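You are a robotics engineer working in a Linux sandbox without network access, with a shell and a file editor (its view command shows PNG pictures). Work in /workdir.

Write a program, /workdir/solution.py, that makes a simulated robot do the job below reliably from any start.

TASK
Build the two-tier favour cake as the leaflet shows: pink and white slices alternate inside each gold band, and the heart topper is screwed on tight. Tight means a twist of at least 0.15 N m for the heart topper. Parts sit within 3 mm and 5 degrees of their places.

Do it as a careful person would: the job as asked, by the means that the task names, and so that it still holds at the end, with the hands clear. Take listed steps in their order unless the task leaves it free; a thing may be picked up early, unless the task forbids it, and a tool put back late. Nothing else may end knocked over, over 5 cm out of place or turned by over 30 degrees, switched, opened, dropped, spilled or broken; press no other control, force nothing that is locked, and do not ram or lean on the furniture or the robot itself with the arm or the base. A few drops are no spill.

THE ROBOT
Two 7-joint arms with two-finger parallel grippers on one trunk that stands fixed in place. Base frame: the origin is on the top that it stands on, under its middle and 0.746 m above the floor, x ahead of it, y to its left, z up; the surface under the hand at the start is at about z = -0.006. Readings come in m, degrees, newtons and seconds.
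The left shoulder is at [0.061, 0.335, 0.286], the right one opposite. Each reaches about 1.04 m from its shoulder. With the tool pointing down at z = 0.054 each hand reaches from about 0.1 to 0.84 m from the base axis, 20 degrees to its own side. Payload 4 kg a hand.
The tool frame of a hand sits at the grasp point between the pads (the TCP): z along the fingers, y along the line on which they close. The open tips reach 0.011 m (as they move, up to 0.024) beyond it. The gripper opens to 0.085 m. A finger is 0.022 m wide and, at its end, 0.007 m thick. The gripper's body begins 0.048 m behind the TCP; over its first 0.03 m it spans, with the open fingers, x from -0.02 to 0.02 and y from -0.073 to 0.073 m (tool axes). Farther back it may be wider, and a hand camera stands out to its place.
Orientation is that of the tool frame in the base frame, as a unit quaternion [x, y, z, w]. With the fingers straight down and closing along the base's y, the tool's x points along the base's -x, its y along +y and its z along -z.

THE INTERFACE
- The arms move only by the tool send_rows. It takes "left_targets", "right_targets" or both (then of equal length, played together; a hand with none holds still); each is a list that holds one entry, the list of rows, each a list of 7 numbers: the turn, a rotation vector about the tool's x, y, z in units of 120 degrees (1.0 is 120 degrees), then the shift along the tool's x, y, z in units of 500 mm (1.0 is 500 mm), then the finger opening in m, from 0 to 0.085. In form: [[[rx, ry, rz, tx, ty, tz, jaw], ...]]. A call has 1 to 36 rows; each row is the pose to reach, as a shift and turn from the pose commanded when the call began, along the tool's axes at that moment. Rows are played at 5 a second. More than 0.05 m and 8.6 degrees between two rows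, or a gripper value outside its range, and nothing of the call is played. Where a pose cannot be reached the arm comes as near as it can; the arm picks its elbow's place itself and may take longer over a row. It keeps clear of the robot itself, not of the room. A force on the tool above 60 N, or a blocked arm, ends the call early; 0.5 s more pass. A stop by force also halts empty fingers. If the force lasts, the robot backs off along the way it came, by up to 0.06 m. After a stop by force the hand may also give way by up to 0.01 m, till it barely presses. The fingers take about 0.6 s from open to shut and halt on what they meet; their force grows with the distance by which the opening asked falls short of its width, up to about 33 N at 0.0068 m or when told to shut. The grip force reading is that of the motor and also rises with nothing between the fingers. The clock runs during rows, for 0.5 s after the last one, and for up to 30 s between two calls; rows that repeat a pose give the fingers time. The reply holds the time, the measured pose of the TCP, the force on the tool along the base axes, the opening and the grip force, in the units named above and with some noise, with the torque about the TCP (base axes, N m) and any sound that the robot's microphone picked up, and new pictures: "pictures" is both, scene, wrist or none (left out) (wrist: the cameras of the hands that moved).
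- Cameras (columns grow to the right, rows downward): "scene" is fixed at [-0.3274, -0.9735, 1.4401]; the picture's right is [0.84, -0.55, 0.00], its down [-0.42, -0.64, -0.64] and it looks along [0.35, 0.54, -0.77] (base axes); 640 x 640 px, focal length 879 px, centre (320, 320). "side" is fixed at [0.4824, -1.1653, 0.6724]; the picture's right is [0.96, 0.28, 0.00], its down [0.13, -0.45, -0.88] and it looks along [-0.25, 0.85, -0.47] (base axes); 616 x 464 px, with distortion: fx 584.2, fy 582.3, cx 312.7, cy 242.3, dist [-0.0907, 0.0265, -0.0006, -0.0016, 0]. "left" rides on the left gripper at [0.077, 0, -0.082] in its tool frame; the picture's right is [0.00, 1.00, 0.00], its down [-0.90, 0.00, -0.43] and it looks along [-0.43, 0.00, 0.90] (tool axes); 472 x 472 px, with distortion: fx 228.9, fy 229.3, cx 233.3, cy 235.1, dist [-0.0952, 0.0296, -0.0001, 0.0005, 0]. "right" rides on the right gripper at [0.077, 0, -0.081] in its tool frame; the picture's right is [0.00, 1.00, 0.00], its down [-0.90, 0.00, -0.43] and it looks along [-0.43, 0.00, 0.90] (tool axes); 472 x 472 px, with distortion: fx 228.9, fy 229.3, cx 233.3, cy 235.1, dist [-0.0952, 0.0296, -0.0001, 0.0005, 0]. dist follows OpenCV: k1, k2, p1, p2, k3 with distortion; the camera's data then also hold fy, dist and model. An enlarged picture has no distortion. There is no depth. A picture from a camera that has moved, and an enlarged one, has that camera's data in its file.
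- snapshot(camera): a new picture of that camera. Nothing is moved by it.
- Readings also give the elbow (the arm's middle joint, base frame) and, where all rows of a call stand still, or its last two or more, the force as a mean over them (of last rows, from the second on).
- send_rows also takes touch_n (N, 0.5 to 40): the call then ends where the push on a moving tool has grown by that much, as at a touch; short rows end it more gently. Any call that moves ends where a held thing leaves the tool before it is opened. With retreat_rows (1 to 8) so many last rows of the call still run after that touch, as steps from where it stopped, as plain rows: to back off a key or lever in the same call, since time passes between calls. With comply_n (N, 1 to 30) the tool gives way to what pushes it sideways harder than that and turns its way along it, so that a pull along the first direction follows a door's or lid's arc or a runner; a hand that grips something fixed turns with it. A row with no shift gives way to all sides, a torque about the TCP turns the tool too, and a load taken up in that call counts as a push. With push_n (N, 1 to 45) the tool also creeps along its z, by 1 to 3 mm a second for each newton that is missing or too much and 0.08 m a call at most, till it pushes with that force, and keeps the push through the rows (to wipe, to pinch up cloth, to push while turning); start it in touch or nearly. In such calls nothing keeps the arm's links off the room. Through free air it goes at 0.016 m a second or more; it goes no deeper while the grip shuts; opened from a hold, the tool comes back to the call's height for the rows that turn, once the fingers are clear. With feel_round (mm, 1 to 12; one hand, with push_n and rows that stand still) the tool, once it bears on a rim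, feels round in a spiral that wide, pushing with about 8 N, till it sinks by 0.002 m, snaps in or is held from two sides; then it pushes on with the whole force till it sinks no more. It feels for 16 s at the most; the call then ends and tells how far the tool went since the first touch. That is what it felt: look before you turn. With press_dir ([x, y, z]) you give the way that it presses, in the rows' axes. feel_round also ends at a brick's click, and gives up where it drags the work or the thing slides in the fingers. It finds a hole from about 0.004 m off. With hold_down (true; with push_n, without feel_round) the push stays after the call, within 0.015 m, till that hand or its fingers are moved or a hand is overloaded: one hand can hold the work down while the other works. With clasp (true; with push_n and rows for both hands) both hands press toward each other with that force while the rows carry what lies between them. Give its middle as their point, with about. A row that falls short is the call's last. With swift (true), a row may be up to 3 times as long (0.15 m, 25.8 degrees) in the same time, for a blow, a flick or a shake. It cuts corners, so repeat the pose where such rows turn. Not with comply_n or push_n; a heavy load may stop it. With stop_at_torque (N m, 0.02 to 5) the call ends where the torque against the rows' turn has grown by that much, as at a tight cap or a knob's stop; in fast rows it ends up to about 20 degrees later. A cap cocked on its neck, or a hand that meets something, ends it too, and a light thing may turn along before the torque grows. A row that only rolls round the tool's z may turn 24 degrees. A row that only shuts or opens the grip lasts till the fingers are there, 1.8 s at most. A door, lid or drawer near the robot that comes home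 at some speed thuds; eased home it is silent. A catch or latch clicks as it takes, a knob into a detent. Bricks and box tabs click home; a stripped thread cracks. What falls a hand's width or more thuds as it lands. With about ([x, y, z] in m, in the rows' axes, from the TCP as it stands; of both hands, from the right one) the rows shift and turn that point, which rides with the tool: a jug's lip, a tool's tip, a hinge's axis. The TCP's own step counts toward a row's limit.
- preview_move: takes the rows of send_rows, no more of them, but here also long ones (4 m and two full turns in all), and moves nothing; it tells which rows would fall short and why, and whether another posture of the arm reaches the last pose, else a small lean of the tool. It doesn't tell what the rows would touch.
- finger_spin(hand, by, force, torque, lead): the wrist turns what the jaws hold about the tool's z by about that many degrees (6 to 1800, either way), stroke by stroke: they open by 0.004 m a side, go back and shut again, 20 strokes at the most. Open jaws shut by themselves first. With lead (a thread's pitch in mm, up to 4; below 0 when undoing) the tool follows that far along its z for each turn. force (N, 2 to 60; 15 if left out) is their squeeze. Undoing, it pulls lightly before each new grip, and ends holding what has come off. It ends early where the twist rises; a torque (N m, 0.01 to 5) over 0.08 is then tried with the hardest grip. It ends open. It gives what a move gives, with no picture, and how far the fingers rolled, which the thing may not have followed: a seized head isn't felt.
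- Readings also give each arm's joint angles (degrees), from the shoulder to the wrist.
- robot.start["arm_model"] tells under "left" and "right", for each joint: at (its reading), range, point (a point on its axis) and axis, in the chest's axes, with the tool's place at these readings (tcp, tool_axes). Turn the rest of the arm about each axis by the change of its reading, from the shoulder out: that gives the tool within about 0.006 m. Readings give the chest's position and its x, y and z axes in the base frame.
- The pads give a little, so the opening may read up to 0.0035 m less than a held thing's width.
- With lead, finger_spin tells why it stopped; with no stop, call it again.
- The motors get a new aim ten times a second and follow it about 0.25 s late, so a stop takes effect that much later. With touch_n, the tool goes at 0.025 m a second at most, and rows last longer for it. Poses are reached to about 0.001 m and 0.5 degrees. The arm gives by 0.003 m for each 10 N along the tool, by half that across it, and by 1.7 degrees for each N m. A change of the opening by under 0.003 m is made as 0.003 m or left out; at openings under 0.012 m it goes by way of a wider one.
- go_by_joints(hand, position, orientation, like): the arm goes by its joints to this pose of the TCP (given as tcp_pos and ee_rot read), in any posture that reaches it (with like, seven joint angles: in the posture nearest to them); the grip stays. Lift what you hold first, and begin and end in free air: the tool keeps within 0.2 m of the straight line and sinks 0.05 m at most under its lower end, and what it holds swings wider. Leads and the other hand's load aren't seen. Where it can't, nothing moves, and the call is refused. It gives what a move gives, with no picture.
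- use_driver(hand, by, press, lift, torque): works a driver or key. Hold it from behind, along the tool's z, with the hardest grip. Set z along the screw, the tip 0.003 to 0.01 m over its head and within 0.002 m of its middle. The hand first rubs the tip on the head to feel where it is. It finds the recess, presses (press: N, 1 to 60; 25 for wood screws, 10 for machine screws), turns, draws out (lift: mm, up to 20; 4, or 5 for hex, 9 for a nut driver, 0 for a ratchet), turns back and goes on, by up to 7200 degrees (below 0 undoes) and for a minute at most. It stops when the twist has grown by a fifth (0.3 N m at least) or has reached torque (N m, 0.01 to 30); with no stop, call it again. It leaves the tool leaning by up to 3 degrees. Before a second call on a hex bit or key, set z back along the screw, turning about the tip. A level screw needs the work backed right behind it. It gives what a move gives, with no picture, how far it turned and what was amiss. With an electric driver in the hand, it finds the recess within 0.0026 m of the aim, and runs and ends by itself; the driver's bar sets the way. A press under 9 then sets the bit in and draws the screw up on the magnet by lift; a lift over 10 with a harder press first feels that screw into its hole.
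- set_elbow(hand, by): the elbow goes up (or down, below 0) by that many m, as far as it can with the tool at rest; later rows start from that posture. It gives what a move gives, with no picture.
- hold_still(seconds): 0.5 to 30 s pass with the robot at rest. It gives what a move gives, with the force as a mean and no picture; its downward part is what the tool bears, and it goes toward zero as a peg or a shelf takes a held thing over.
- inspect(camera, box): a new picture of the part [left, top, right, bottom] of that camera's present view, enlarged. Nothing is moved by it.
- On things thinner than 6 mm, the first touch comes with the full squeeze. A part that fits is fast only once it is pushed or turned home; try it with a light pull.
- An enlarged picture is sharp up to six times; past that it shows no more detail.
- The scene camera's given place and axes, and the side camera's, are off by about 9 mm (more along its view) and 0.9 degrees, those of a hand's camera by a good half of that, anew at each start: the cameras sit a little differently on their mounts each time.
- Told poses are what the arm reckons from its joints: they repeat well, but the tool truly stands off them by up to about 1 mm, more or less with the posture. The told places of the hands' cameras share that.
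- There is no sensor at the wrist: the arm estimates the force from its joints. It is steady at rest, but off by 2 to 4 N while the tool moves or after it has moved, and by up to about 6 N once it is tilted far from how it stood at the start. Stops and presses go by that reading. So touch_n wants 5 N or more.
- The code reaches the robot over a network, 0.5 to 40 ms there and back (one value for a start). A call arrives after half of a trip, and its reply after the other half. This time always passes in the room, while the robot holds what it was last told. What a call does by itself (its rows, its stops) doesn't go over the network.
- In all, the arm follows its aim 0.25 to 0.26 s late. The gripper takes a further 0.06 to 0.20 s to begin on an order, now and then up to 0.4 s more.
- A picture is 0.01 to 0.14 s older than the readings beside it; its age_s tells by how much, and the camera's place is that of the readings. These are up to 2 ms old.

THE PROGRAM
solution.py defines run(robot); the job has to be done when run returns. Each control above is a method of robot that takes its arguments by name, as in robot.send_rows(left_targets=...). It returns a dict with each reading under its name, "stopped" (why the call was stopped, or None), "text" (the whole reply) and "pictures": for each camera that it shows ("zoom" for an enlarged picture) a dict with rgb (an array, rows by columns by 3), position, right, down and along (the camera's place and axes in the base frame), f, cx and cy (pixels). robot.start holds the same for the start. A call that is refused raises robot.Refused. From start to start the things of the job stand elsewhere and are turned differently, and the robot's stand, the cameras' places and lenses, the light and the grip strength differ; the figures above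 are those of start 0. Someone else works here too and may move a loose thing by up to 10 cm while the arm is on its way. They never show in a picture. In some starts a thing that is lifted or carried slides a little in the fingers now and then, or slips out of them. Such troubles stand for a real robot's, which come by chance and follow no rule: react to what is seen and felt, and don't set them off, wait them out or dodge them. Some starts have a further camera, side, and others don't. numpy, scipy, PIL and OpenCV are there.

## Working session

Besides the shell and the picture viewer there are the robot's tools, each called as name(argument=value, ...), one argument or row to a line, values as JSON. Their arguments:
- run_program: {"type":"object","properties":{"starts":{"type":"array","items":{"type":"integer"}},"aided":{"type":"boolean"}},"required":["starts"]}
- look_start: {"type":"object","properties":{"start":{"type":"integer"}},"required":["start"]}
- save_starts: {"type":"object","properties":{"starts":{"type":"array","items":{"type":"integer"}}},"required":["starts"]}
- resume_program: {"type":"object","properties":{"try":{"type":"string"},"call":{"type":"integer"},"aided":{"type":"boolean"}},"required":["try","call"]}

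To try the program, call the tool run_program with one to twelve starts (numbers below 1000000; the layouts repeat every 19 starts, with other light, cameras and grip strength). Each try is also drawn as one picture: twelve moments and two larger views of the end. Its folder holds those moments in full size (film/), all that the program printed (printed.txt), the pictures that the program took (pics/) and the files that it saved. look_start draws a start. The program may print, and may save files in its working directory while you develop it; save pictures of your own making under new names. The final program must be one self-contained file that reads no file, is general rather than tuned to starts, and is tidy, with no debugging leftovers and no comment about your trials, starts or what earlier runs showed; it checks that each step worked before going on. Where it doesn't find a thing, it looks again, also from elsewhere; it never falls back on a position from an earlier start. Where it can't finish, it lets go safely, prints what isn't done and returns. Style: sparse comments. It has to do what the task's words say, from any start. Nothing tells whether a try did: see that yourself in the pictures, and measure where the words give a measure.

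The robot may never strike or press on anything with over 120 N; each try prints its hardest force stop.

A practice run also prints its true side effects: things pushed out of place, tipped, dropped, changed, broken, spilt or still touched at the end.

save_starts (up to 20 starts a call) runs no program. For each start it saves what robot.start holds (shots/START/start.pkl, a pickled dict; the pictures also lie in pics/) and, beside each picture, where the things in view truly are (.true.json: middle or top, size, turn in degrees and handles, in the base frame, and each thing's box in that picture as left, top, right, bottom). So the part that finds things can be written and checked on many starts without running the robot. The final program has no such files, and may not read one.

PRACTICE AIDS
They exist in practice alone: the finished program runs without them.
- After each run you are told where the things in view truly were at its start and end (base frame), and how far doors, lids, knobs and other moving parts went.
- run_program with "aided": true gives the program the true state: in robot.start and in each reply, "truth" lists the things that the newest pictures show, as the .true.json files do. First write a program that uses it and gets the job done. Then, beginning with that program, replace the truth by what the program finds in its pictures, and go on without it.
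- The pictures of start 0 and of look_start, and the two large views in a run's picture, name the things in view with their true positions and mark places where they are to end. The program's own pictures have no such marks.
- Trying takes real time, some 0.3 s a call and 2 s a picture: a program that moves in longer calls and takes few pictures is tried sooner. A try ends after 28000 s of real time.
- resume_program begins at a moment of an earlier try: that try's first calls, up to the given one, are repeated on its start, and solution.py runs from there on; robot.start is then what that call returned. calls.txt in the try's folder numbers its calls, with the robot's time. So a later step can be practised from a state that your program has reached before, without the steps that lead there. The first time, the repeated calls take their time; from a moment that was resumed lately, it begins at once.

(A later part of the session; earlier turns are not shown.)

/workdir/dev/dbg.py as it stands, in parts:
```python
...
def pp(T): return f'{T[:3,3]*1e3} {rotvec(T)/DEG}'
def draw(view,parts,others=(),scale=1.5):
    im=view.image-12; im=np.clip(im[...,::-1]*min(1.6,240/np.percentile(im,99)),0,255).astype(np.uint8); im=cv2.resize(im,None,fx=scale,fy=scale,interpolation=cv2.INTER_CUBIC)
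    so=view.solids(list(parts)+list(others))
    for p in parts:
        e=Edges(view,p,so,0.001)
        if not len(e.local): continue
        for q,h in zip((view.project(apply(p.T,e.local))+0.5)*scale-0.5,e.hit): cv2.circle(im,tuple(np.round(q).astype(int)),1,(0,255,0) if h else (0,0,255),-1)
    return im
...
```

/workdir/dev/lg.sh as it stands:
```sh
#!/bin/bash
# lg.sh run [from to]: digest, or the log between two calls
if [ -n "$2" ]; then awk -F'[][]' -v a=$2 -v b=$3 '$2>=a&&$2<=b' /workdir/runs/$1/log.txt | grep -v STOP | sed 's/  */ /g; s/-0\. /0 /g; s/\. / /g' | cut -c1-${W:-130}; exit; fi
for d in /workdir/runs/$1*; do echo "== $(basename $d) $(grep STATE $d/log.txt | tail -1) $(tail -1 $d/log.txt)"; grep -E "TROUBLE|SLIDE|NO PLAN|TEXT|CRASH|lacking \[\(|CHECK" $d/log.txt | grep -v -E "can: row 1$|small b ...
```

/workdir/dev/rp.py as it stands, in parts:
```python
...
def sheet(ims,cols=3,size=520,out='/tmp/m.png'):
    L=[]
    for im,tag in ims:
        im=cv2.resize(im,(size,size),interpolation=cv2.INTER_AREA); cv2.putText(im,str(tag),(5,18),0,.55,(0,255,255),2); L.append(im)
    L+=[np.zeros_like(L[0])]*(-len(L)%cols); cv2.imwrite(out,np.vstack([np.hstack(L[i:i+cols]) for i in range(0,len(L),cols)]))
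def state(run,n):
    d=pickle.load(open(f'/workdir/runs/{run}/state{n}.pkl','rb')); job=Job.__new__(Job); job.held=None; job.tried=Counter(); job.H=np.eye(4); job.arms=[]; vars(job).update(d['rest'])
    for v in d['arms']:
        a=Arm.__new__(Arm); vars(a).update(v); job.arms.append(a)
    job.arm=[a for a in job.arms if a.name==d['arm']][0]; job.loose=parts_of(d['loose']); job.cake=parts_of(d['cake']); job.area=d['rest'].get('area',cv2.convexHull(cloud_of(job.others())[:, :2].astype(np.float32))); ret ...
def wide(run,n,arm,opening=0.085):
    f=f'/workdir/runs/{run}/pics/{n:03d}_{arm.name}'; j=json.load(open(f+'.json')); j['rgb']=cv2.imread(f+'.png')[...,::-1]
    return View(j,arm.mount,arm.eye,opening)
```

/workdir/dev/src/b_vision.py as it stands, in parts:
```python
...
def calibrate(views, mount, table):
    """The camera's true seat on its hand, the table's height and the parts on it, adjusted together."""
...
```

View /workdir/runs/026_start22/film.png

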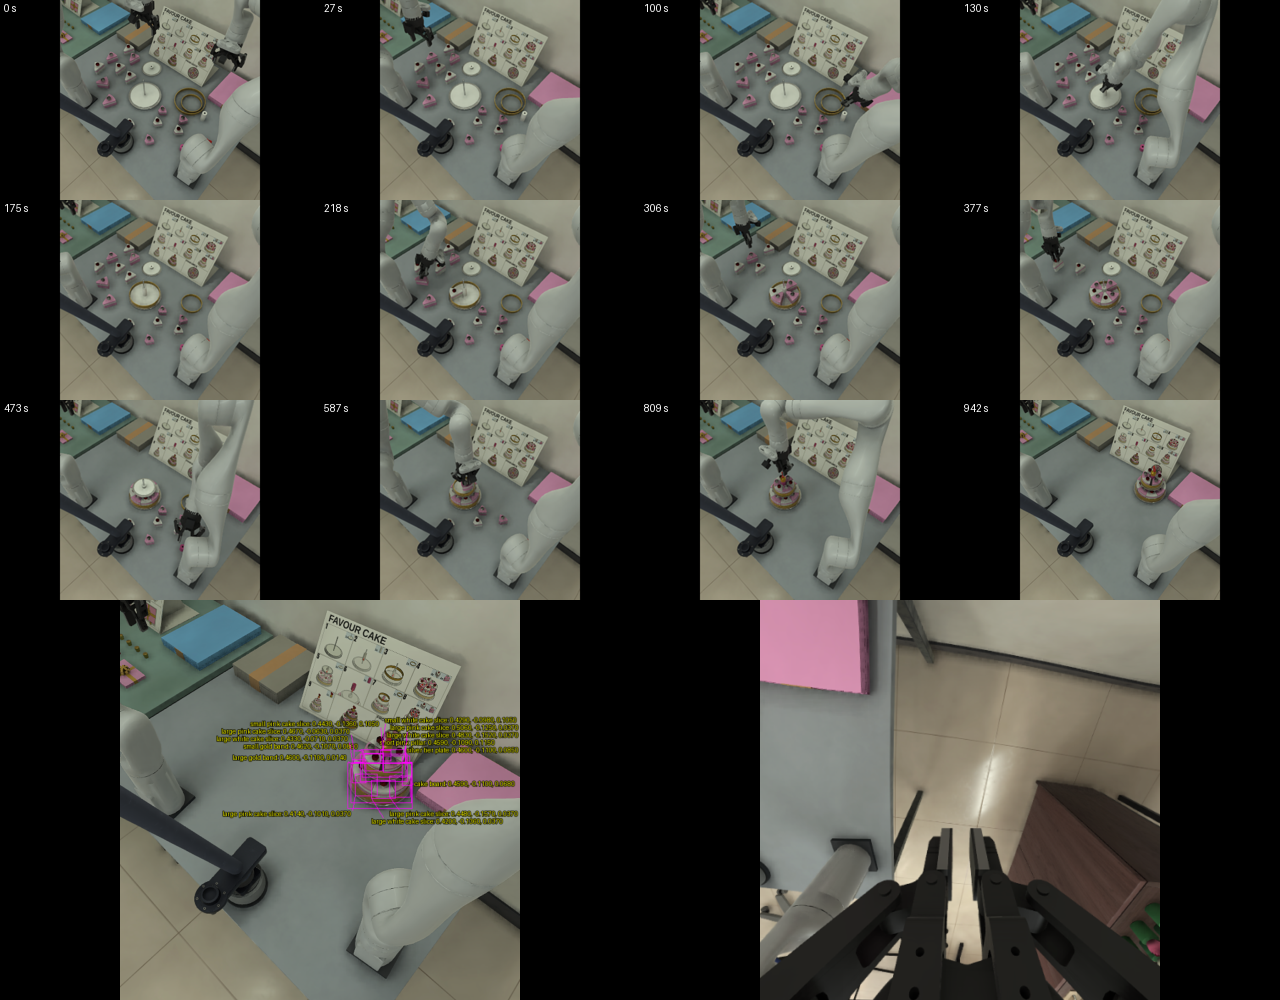

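```bash
cd /workdir/dev; for s in 20 27 29 21 25; do echo == $s; tail -7 ../runs/026_start$s/joints.txt | cut -d']' -f1; done; W=150 ./lg.sh 026_start21 250 290; W=150 ./lg.sh 026_start24 52 70
```

```text
== 20
554 right [0.2919, -0.0496, 0.1868
555 right [0.2919, -0.0496, 0.1868
556 right [0.2919, -0.0496, 0.1868
557 right [0.2919, -0.0498, 0.1869
558 right [0.2916, -0.0499, 0.2017
559 right [0.2922, -0.0496, 0.2419
560 right [0.3275, -0.6004, 0.2965
== 27
548 right [0.272, -0.0709, 0.1889
549 right [0.272, -0.0709, 0.1889
550 right [0.2721, -0.0709, 0.1889
551 right [0.272, -0.0709, 0.1891
552 right [0.272, -0.0705, 0.2042
553 right [0.2716, -0.0705, 0.2442
554 right [0.3268, -0.6003, 0.2999
== 29
525 right [0.267, -0.0919, 0.1894
526 right [0.267, -0.0918, 0.1894
527 right [0.2671, -0.0918, 0.1894
528 right [0.2671, -0.0918, 0.1896
529 right [0.267, -0.0921, 0.207
530 right [0.2664, -0.0915, 0.2463
531 right [0.3267, -0.6003, 0.2984
== 21
567 right [0.2545, 0.0307, 0.1894
568 right [0.2545, 0.0307, 0.1894
569 right [0.2545, 0.0307, 0.1894
570 right [0.2545, 0.0307, 0.1894
571 right [0.2545, 0.0307, 0.1897
572 right [0.2547, 0.031, 0.2032
573 right [0.3308, -0.6002, 0.2989
== 25
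545 left [0.2868, 0.0484, 0.1908
546 left [0.2868, 0.0484, 0.1907
547 left [0.2868, 0.0484, 0.1908
548 left [0.2866, 0.0485, 0.1909
549 left [0.2866, 0.0482, 0.2065
550 left [0.2866, 0.0485, 0.2469
551 left [0.3321, 0.5995, 0.2989
[250] jaws 0.0 22.1 26.5 [ 0.7 0.2 -0.6]
[252] held white tier plate d [ 0.1 0.2 -0.2] [0 0.3 0 ] m 0.90 s 0.66 
[254] held white tier plate d [-0.1 0 -0.2] [ 0.1 0.2 0 ] m 0.88 s 0.66 
[255] place_cake white cake board at [254.2 28.7 -2.9] d [-0.7 -0.5 0 ] [0 0 -0.] m 0.89 s 0.36
[255] measure_cake white cake board at [254.3 29 -3 ] d [ 0.1 0.3 0 ] [0 0 -0.] m 0.95 s 0.20
[257] held white tier plate d [ 0 0 -0.] [ 0.1 0.1 0 ] m 0.89 s 0.66 
[260] guarded False err [ 0.1 0.2 -0.2] [ 0.3 -0.1 -0.7]
[261] guarded True err [ 0.3 0.2 55.9] [0.4 0.3 0.4]
[262] guarded True err [ 0.3 0.1 55.9] [0.5 0.1 0.5]
[263] guarded True err [ 0.3 0.1 59.5] [0.3 0.1 0.3]
[264] guarded True err [ 0.3 0.2 59.5] [0.2 0 0.4]
[264] TROUBLE the white tier plate does not go down
[267] held white tier plate d [0 0 -0.1] [ 0.1 0.1 0 ] m 0.88 s 0.66 
[268] place_cake white cake board at [254.1 28.8 -3 ] d [-0.1 -0.1 0 ] [0 0 -0.] m 0.96 s 0.35
[268] measure_cake white cake board at [254.2 28.9 -3 ] d [ 0 0.1 0 ] [0 0 -0.] m 0.95 s 0.20
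[270] held white tier plate d [0 0 -0.1] [ 0 0 -0.] m 0.87 s 0.66 
[273] guarded False err [ 0.1 -0.1 0.2] [-0.5 1.5 -0.9]
[274] guarded True err [ 0.3 -0.1 55.8] [-0.6 1.5 -0.2]
[275] guarded True err [ 0.3 -0.1 55.8] [-0.4 1.3 -0.1]
[276] guarded True err [ 0.3 0 59.4] [-0.5 1.4 0 ]
[277] guarded True err [ 0.3 0 59.4] [-0.6 1.4 0 ]
[277] TROUBLE the white tier plate does not go down
[280] held white tier plate d [ 0 0 -0.] [ 0 0 -0.] m 0.87 s 0.66 
[281] place_cake white cake board at [254.4 29 -3 ] d [ 0.2 0.1 0 ] [0 0 -0.] m 0.98 s 0.35
[281] measure_cake white cake board at [254.6 29 -3 ] d [ 0.2 0 0 ] [0 0 -0.] m 0.95 s 0.21
[283] held white tier plate d [0 0 -0.] [ 0 0 -0.] m 0.87 s 0.66 
[286] guarded False err [-0.1 -0.3 0.3] [ 0 0.2 -1 ]
[287] guarded False err [0.2 0.8 0.1] [ 0.1 0.3 -1.7]
[288] guarded False err [0.7 0.2 0.3] [-0.3 0.2 -0.5]
[289] jaws 27.1 27.6 0.1 [-0.5 0.3 -1 ]
[52] measure white long pillar at [278 -92.1 8.7] d [-0.5 -0.5 0.3] [0 0 0.] m 0.95 s 0.88
[52] seated white long pillar [-0.5 -0.5 0.3] [0 0 0.]
[52] STATE 52 19 2
[53] TEXT right hand out of reach, approached as far as the arm can: row 1
[53] elbow [ 54 34 30 106 -28 73 -10.] [ 49 33 23 106 -25 71 -13.]
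[54] PLAN gold large band right from [ 441.6 -294.6] to [278.5 -91.6 4.9] -135 facing 180 tilt 0 cost 0.0
[57] measure gold large band at [ 441.9 -294.5 -7.3] d [0.3 0.2 0.3] [ 0 0 -0.] m 1.00 s 0.77
[59] measure gold large band at [ 441.7 -294.3 -7.3] d [-0.2 0.1 0 ] [ 0 0 -0.] m 0.97 s 0.47
[60] guarded False err [ 0.1 0 -0.5] [ 1.4 -0.1 0.8]
[61] jaws 0.0 2.7 34.2 [-0.8 0 -0.4]
[63] held gold large band d [0.1 0.2 0 ] [ 0.1 -0.1 1.8] m 1.00 s 0.32 
[64] guarded True err [ 47 -164.4 137.9] [-0.8 -0.3 -1.7]
[64] TROUBLE the right hand did not get there (stopped in row 8 (right hand): the held thing left the tool; the commanded pose is now the measured one
[65] jaws 5.0 5.9 0.0 [-0.7 -0.3 -1.7]
```

```bash
cd /workdir/dev; W=150 ./lg.sh 026_start28 238 262; W=150 ./lg.sh 026_start28 335 356;  W=150 ./lg.sh 026_start28 465 492; W=150 ./lg.sh 026_start19 312 345; cat mont.py
```

```text
[238] place_cake white cake board at [260.9 58.5 -3.8] d [-0.1 -0.7 0 ] [ 0 0 -0.] m 0.84 s 0.27
[238] measure_cake white cake board at [260.9 58.5 -3.8] d [ 0.1 0 0 ] [ 0 0 -0.] m 0.81 s 0.25
[238] measure_cake gold large band at [262.1 57.8 10 ] d [-0.1 0 0 ] [ 0 0 -0.] m 0.86 s 0.38
[240] guarded False err [ 0.2 0.4 -0.2] [-1.4 -1.3 -1.4]
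[241] guarded False err [-0.2 0.1 0.4] [-1 -1.8 -1.3]
[242] jaws 23.7 23.0 0.0 [-1 -1.8 -1.1]
[245] measure pink large slice at [261.2 4 13.1] d [-0.3 -0.3 -0.1] [0 0 -0.] m 0.98 s 0.99
[245] seated pink large slice [ 0.3 -0.3 -0.1] [0 0 -0.]
[245] STATE 245 10 11
[246] PLAN white tier plate left from [439.4 61.8] to [260.9 58.5 79.2] 0 facing 0 tilt 0 cost 0.0
[249] measure white tier plate at [439.5 61.7 -4.8] d [ 0.1 -0.1 -1 ] [0 0 0.] m 0.97 s 0.91
[251] measure white tier plate at [439.7 61.6 -5.2] d [ 0.2 -0.1 -0.5] [ 0 0 -0.] m 0.03 s 0.83
[251] TROUBLE the white tier plate is not where it was
[252] jaws 39.3 39.4 0.0 [-1 -0.7 -0.7]
[254] TEXT left hand out of reach, approached as far as the arm can: row 1
[254] elbow [ 11 43 -38 99 33 50 86.] [ 30 37 -8 100 6 44 109.]
[259] PLAN white tier plate left from [439.1 7.1] to [260.9 58.5 79.2] 0 facing 0 tilt -10 cost 0.2
[262] measure white tier plate at [438.6 7.6 -4.8] d [-0.5 0.5 -0.5] [0 0 0.] m 0.87 s 0.99
[335] measure white small slice at [ 181.8 -252.8 -0.9] d [-0.1 0.3 0 ] [0 0 0.1] m 0.91 s 0.90
[336] guarded False err [0 0 -0.7] [0.4 0.7 0.4]
[337] jaws 0.0 16.0 32.5 [0.4 0.4 1.3]
[339] held white small slice d [-0.3 -0.1 -0.1] [0 -0.2 -0.1] m 0.92 s 0.74 
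[341] held white small slice d [0.1 0.2 0 ] [0 -0.1 -0.3] m 0.95 s 0.74 
[342] place_cake white cake board at [259 59.5 -0.8] d [ 0.3 -1 0 ] [0 0 0.] m 0.37 s 0.27
[343] place_cake white cake board at [258.7 59.5 -0.8] d [-0.1 -1 0 ] [0 0 0.] m 0.49 s 0.27
[343] place_cake white cake board at [185.7 113.4 -0.8] d [-0.1 -0.3 0 ] [ 0 0 0.] m 0.23 s 0.21
[343] place_cake white cake board at [197.8 103.5 -0.8] d [0 0.4 0 ] [0 0 -0.] m 0.34 s 0.19
[343] place_cake white cake board at [191.3 132.1 -0.8] d [-0.4 0.4 0 ] [0 0 0.] m 0.29 s 0.16
[343] place_cake white cake board at [208.7 109.4 -0.8] d [ 0.4 0.3 0 ] [ 0 0 -0.] m 0.29 s 0.20
[343] place_cake white cake board at [262.1 56.3 -0.8] d [-0.2 1.1 0 ] [ 0 0 -0.] m 0.51 s 0.25
[343] TROUBLE the board is not where it was
[346] held white small slice d [ 0.1 0 -0.1] [0 -0.1 -0.1] m 0.95 s 0.74 
[347] place_cake white cake board at [261.6 56.8 -0.7] d [-0.5 0.5 0.1] [ 0 0 -0.] m 0.45 s 0.25
[348] place_cake white cake board at [262 56.6 -0.8] d [-0.1 0.3 0 ] [ 0 0 -0.] m 0.50 s 0.25
[348] place_cake white cake board at [194 105.4 -0.8] d [ 0.3 -0.3 0 ] [ 0 0 -0.] m 0.29 s 0.20
[348] place_cake white cake board at [208.6 109.4 -0.8] d [-1.5 -0.7 0 ] [ 0 0 -0.] m 0.41 s 0.17
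[348] place_cake white cake board at [169.8 -65.2 -0.8] d [0.2 0.1 0 ] [ 0 0 -0.] m 0.17 s 0.47
[348] place_cake white cake board at [205.9 112.5 -0.8] d [ 0.3 -0.7 0 ] [ 0 0 -0.] m 0.37 s 0.18
[348] TROUBLE the board is not where it was
[351] held white small slice d [ 0 0 -0.1] [0 0 -0.1] m 0.95 s 0.74 
[352] place_cake white cake board at [261.2 57.6 -0.8] d [-0.8 1 0 ] [0 0 -0.] m 0.60 s 0.25
[352] measure_cake white tier plate at [260.3 57.7 81.4] d [-0.6 0.3 0 ] [0 0 0.] m 0.89 s 0.29
[352] measure_cake gold small band at [260.6 57.7 86.5] d [-0.2 0.3 -0.1] [0 0 0.] m 1.00 s 0.71
[354] guarded False err [0.4 0.1 0 ] [ 0 -1 0.6]
[355] guarded False err [0.4 0 0.4] [ 0.3 -1.6 0.6]
[356] jaws 21.0 21.5 0.1 [-0.5 -1.9 0.6]
[465] measure white small slice at [278.4 89.3 89.2] d [ 0.8 0 0 ] [0 0 -0.3] m 0.95 s 0.96
[465] seated white small slice [ 0.4 -0.7 0 ] [0 0 -0.3]
[465] STATE 465 1 20
[467] PLAN red heart topper left from [ 94.9 -192.1] to [260.2 58.6 138.2] 60 facing 180 tilt 0 cost 2.7
[471] measure red heart topper at [ 96.1 -191.2 -3.6] d [1.2 0.9 0.2] [0 0 -2.2] m 0.97 s 0.96
[473] measure red heart topper at [ 96 -191.5 -3.4] d [-0.1 -0.3 0.2] [0 0 -0.] m 1.00 s 0.94
[474] guarded False err [-0.2 0.5 -0.7] [-1.6 0.4 0.3]
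[475] jaws 0.0 5.9 31.8 [-1.4 0 1.4]
[477] held red heart topper d [-0.3 -0.2 -0.1] [ 0 -0.1 -0.1] m 1.00 s 0.43 
[479] held red heart topper d [ 0 0 -0.1] [ 0 0 -0.] m 1.00 s 0.43 
[480] place_cake white cake board at [260.5 59 -3.9] d [ 0.3 0.3 -0.1] [0 0 0.] m 0.41 s 0.33
[481] place_cake white cake board at [260.4 58.9 -3.8] d [ 0.2 0.3 0 ] [0 0 0.] m 0.66 s 0.33
[481] place_cake white cake board at [168.9 -3.9 -3.8] d [ 0.1 -0.2 0 ] [ 0 0 -0.] m 0.14 s 0.20
[481] TROUBLE the board is not where it was
[484] held red heart topper d [ 0 0 -0.1] [ 0 0 -0.] m 1.00 s 0.43 
[485] place_cake white cake board at [260.4 59.2 -3.8] d [ 0 0.2 -0.1] [0 0 0.] m 0.40 s 0.34
[486] place_cake white cake board at [260.3 59.1 -3.8] d [-0.2 0.1 0 ] [0 0 0.] m 0.65 s 0.34
[486] place_cake white cake board at [167.9 -4.2 -3.8] d [-0.8 0.8 0 ] [0 0 -0.] m 0.10 s 0.21
[486] TROUBLE the board is not where it was
[489] held red heart topper d [ 0 0 -0.1] [ 0 0 -0.] m 1.00 s 0.43 
[490] place_cake white cake board at [260.5 59.2 -3.8] d [ 0.2 0.1 -0.1] [0 0 0.] m 0.43 s 0.34
[491] place_cake white cake board at [260.4 59 -3.8] d [ 0.1 0 -0.1] [0 0 0.] m 0.66 s 0.33
[491] place_cake white cake board at [169.4 -4.4 -3.8] d [ 0.1 -0.1 0 ] [0 0 -0.] m 0.10 s 0.20
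[491] TROUBLE the board is not where it was
[312] measure gold small band at [273.1 -9.5 81 ] d [ 1.3 0.1 -0.1] [0 0 -0.] m 0.98 s 0.91
[313] place_cake white cake board at [272 -10.3 -6 ] d [ 0.1 0.2 -0.2] [0 0 -0.] m 0.86 s 0.37
[313] measure_cake white cake board at [271.7 -10.3 -6 ] d [-0.3 -0.1 -0.1] [0 0 -0.] m 0.80 s 0.14
[313] measure_cake white tier plate at [272 -9.5 76.4] d [ 0.1 0 -0.1] [ 0 0 -0.] m 0.84 s 0.47
[313] seated gold small band [ 1.1 0 0 ] [0 0 75.]
[313] STATE 313 7 14
[314] TEXT right hand out of reach, approached as far as the arm can: row 1
[314] elbow [ 54 47 -26 78 16 96 -1.] [ 57 46 -20 78 14 95 2.]
[315] PLAN white small slice right from [ 126.4 -253.7] to [237.3 -9.5 84 ] 180 facing 0 tilt -36 cost 2.1
[318] measure white small slice at [ 127.1 -252.5 -6.9] d [ 0.8 1.2 -1.5] [0 0 1.1] m 0.96 s 0.89
[320] measure white small slice at [ 126.9 -252.7 -6.9] d [-0.2 -0.2 0 ] [ 0 0 -0.1] m 0.95 s 0.89
[321] guarded False err [0 0.3 0.5] [-0.2 -0.3 0 ]
[322] jaws 0.0 16.0 21.8 [-0.2 -0.2 0 ]
[324] held white small slice d [-0.6 -0.6 0.2] [0 0.2 0 ] m 0.94 s 0.77 
[327] held white small slice d [ 0.3 0.5 0 ] [ 0 0 -3.4] m 0.93 s 0.77 SLIDE
[329] held white small slice d [0 0.1 0.1] [-0.1 0 -0.4] m 0.93 s 0.76 
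[330] place_cake white cake board at [270.1 -10.9 -5.9] d [-1.6 -0.5 -0.2] [0 0 -0.] m 0.83 s 0.27
[330] measure_cake white tier plate at [270.4 -10.1 76.4] d [ 0 -0.1 -0.1] [0 0 0.] m 0.94 s 0.29
[330] measure_cake gold small band at [271.6 -10 81.1] d [ 0.1 0.1 0 ] [ 0 0 0.] m 0.93 s 0.71
[332] guarded False err [-0.5 -0.1 -0.4] [ 2.1 -1.8 0.5]
[333] guarded False err [ 0.1 -0.3 0.6] [ 1.6 -1.8 0.4]
[334] jaws 21.0 20.9 0.1 [ 1.6 -1.9 0 ]
[337] measure white small slice at [234.2 -9.6 83.9] d [-1.6 0.4 -0.1] [ 0 0 3.8] m 0.90 s 0.82
[337] CHECK seated white small slice [ 1.6 -0.4 -0.1] [0 0 3.8]
[337] STATE 337 7 14
[337] CHECK seated white small slice [ 1.6 -0.4 -0.1] [0 0 3.8]
[338] TEXT right hand out of reach, approached as far as the arm can: row 1
[338] elbow [ 60 21 -41 122 56 66 40.] [ 68 18 -30 122 54 62 43.]
[339] PLAN white small slice right from [234.2 -9.6] to [235.8 -10 84.1] 180 facing 0 tilt 0 cost 0.0
[342] measure white small slice at [234.5 -9.9 85.4] d [ 0.3 -0.3 1.4] [ 0 0 1.6] m 0.50 s 0.95
[342] TROUBLE the white small slice is not where it was
[343] jaws 31.7 32.1 0.0 [ 0.4 0 -0.9]
[345] TEXT right hand out of reach, approached as far as the arm can: row 1
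[345] elbow [ 20 22 -54 108 20 61 101.] [ 47 14 -17 108 5 58 117.]
import sys,cv2,numpy as np,os
def mont(files,out,cols=4,size=472,rot=False):
    ims=[]
    for f in files:
        i=cv2.imread(f)
        if rot: i=cv2.rotate(i,cv2.ROTATE_180)
        s=size/max(i.shape[:2]); i=cv2.resize(i,None,fx=s,fy=s,interpolation=cv2.INTER_AREA if s<1 else cv2.INTER_CUBIC)
        c=np.zeros((size,size,3),np.uint8); c[:i.shape[0],:i.shape[1]]=i[:size,:size]
        cv2.putText(c,os.path.basename(f)[:-4],(3,14),0,0.5,(0,255,255),1); ims.append(c)
    while len(ims)%cols: ims.append(np.zeros((size,size,3),np.uint8))
    cv2.imwrite(out,np.vstack([np.hstack(ims[k:k+cols]) for k in range(0,len(ims),cols)]))
if __name__=='__main__':
    mont(sys.argv[4:],sys.argv[1],int(sys.argv[2]),int(sys.argv[3]),bool(os.environ.get('ROT')))
```

```bash
cd /workdir/dev; grep STOP ../runs/026_start21/log.txt | head -4; ls ../runs/026_start19/dbg ../runs/026_start28/dbg | tr '\n' ' ' | cut -c1-900; R=../runs; python mont.py /tmp/m.png 3 520 $R/026_start19/dbg/*_342.jpg $R/026_start19/dbg/*_363.jpg $(ls $R/026_start28/dbg/*_342.jpg $R/026_start28/dbg/*_480.jpg) $(ls $R/026_start32/dbg/*_428.jpg) $(ls $R/026_start24/pics/*_right.png | tail -6 | head -1)
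```

```text
[48] STOP stopped in row 5 (right hand): the force on the tool changed by as much as was asked; the commanded pose now lies on the row's line, as far along as t
[261] STOP stopped in row 3 (left hand): the force on the tool changed by as much as was asked; the commanded pose now lies on the row's line, as far along as th
[262] STOP stopped in row 2 (left hand): the force on the tool changed by as much as was asked; the commanded pose now lies on the row's line, as far along as th
[263] STOP stopped in row 4 (left hand): the force on the tool changed by as much as was asked; the commanded pose now lies on the row's line, as far along as th
../runs/026_start19/dbg: 001_233.jpg 002_253.jpg 003_302.jpg 004_305.jpg 005_305.jpg 006_327.jpg 007_342.jpg 008_363.jpg 009_373.jpg 010_375.jpg 011_378.jpg 012_399.jpg 013_417.jpg 014_419.jpg 015_442.jpg  ../runs/026_start28/dbg: 001_067.jpg 002_067.jpg 003_251.jpg 004_270.jpg 005_318.jpg 006_321.jpg 007_342.jpg 008_343.jpg 009_343.jpg 010_343.jpg 011_343.jpg 012_343.jpg 013_343.jpg 014_347.jpg 015_348.jpg 016_348.jpg 017_348.jpg 018_348.jpg 019_348.jpg 020_352.jpg 021_397.jpg 022_458.jpg 023_480.jpg 024_481.jpg 025_485.jpg 026_486.jpg 027_486.jpg 028_490.jpg 029_491.jpg 030_515.jpg 031_516.jpg 032_516.jpg 033_520.jpg 034_525.jpg 035_550.jpg 036_551.jpg 037_555.jpg 038_556.jpg 039_556.jpg 040_560.jpg 041_561.jpg 042_585.jpg 043_586.jpg 044_590.jpg 045_591.jpg 046_595.jpg 047_596.jpg 048_621.jpg 049_622.jpg 050_626.jpg 051_627.jpg 052_631.jpg 053_632.jpg 054_656.jpg 055_657.jpg 056_657.j
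```

View /tmp/m.png

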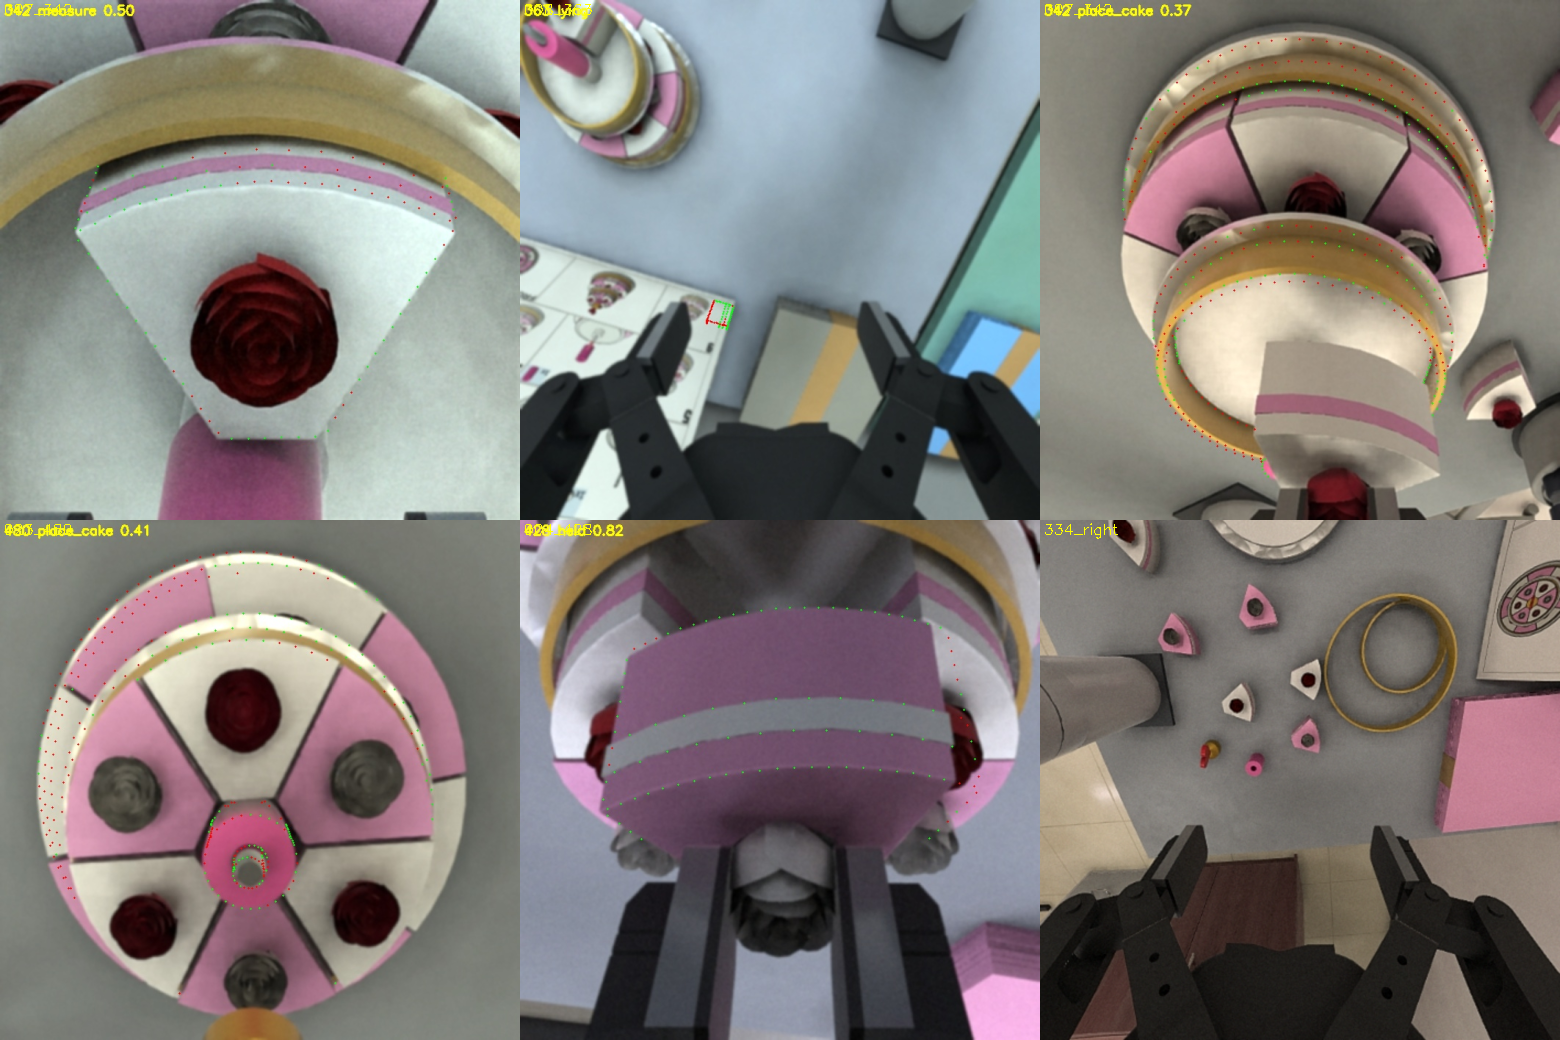

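```bash
cd /workdir/dev; grep -hE "^\[[0-9]+\] (left|right) \[" ../runs/026_start*/log.txt | sed 's/  */ /g' | paste - - ; cat > t.py <<'E'
exec(open('rp.py').read())
for n in (245,465):
    j=state('026_start28',n)
    print(n,j.arm.name,[(str(p)[:14],(p.T[:3,3]-j.cake[0].T[:3,3]).round(4)*1e3) for p in j.cake])
E
python t.py
```

```text
[27] left [ 0.9 0.4 -9.4] [-7.4 3.1 2.1] -6.0	[27] right [ 5. 0.5 -4.4] [ 6.3 1.6 -0.1] -5.7
[27] left [ 2.1 -2.4 -4. ] [-8.7 -5.4 12.8] -5.0	[27] right [ 3.7 -1.8 -2.1] [ 3.2 -0.2 1.7] -6.6
[28] left [-1.8 4.1 -3.5] [-4.6 -6.3 6.8] -2.9	[28] right [ 6.1 -0.5 1. ] [-6.5 0.1 7.8] -2.6
[27] left [-3.6 -0.1 3.5] [-0.7 3.1 -2. ] -8.9	[27] right [-2.3 0.2 1. ] [6.7 6.9 1. ] -8.0
[27] left [ 1. 5.1 -2.2] [ 5. -2.7 7.6] -8.3	[27] right [ 6. -0.6 -10.8] [-1.2 -6.5 -1.5] -8.3
[28] left [ -5.8 0.6 -12.1] [ 3.9 0.8 -5. ] -3.1	[28] right [-2.4 4.3 -3.2] [-5.7 -4.3 2.4] -2.8
[27] left [-1.2 -1.2 7.5] [ -8.1 -8.1 -19.2] -1.5	[27] right [-1.2 1.9 6.1] [ 2.7 5.3 -6.9] -1.3
[28] left [-2.7 3.4 -4.5] [-3.7 2.9 0.6] -3.8	[28] right [3. 0.9 1.2] [-5.9 -5.3 13.6] -0.8
[27] left [ 2. 1.1 -4.2] [ 7.1 -2.8 7.1] -2.9	[27] right [-1.4 -2.7 5.5] [ 2.4 0.9 10.2] -3.1
[27] left [-1.6 2.7 12.8] [ 7.9 -1.1 -7.2] -6.0	[27] right [2. 2.5 6.1] [ 1. -0.1 -4.9] -6.1
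[27] left [-0.2 -1.7 5.2] [ 3.8 -6. -0.2] -4.0	[27] right [-1.3 4.8 -5.4] [-4.7 -1.9 -0.8] -5.1
[28] left [-8.3 3.3 -4.8] [-1. -7.4 -1.8] -9.0	[28] right [-1.6 0.8 4.3] [-9.4 -2.4 -0.7] -8.7
245 left [('white cake boa', array([0., 0., 0.])), ('white long pil', array([ 0.2,  0.1, 17.2])), ('gold large ban', array([ 1.1, -0.6, 13.8])), ('pink large sli', array([ 2.5, 54.2, 17.5])), ('white large sl', array([-37.2,  38.3,  17.9])), ('white large sl', array([-38.2, -38.3,  17.1])), ('pink large sli', array([-54.4,   0.2,  17.2])), ('white large sl', array([39.5, 38. , 17.1])), ('white large sl', array([ 38.9, -39. ,  16.9])), ('pink large sli', array([55.5, -0.3, 16.8])), ('pink large sli', array([  0.2, -54.5,  16.9]))]
465 right [('white cake boa', array([0., 0., 0.])), ('white long pil', array([-0. , -0. , 17.2])), ('gold large ban', array([ 0.9, -0.8, 13.9])), ('pink large sli', array([ 6.7, 48.7, 16.4])), ('white large sl', array([-32.9,  32.7,  16.8])), ('white large sl', array([-33.9, -43.8,  16. ])), ('pink large sli', array([-50.2,  -5.4,  16.1])), ('white large sl', array([43.8, 32.5, 16. ])), ('white large sl', array([ 43.1, -44.5,  15.8])), ('pink large sli', array([59.7, -5.8, 15.7])), ('pink large sli', array([  4.5, -60. ,  15.8])), ('white tier pla', array([-0.1,  0.3, 82.2])), ('pink short pil', array([  0.6,  -0.1, 105.8])), ('gold small ban', array([-0.3,  0. , 87.3])), ('white small sl', array([ 18.8, -31.9,  89.5])), ('pink small sli', array([-18. , -31.7,  89.4])), ('white small sl', array([-36.4,   0.4,  89.6])), ('pink small sli', array([36.1, -0.3, 89.7])), ('pink small sli', array([-18.3,  32. ,  90. ])), ('white small sl', array([18.2, 30.6, 90. ]))]
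```

```bash
cd /workdir/dev; cat > t.py <<'E'
exec(open('rp.py').read())
import sys
def survey_views(run,arm):
    fs=sorted(glob.glob(f'/workdir/runs/{run}/pics/*_{arm.name}.png'),key=lambda f:int(os.path.basename(f).split('_')[0]))
    ns=[int(os.path.basename(f).split('_')[0]) for f in fs][1:7]
    return [wide(run,n,arm) for n in ns]
if __name__=='__main__':
  run='026_start28'; j=state(run,28); arm=j.arms[1]; arm.eye=np.eye(4)
  V=survey_views(run,arm); eye,table,parts,ag=calibrate(V,arm.mount,-0.006); print(pp(eye),table,ag,[(str(p),p.T[:2,3].round(3)*1e3) for p in parts])
  sheet([(draw(v,parts,scale=2),i) for i,v in enumerate(V)],3,620)
E
OMP_NUM_THREADS=1 python t.py
```

```text
[3.  0.9 1.2] [-0.3 -0.3  0.8] -0.000784593817614274 0.9851851851851852 [('white small slice', array([ 181., -254.])), ('pink small slice', array([ 272., -241.])), ('pink short pillar', array([ 298., -342.])), ('gold large band', array([ 395., -158.])), ('gold small band', array([ 383., -173.])), ('white small slice', array([ 252., -163.])), ('pink small slice', array([240., -81.])), ('white long pillar', array([ 357., -287.])), ('red heart topper', array([  95., -191.])), ('white cake board', array([259.,  60.])), ('pink small slice', array([ 136., -127.])), ('white tier plate', array([438.,  62.]))]
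```

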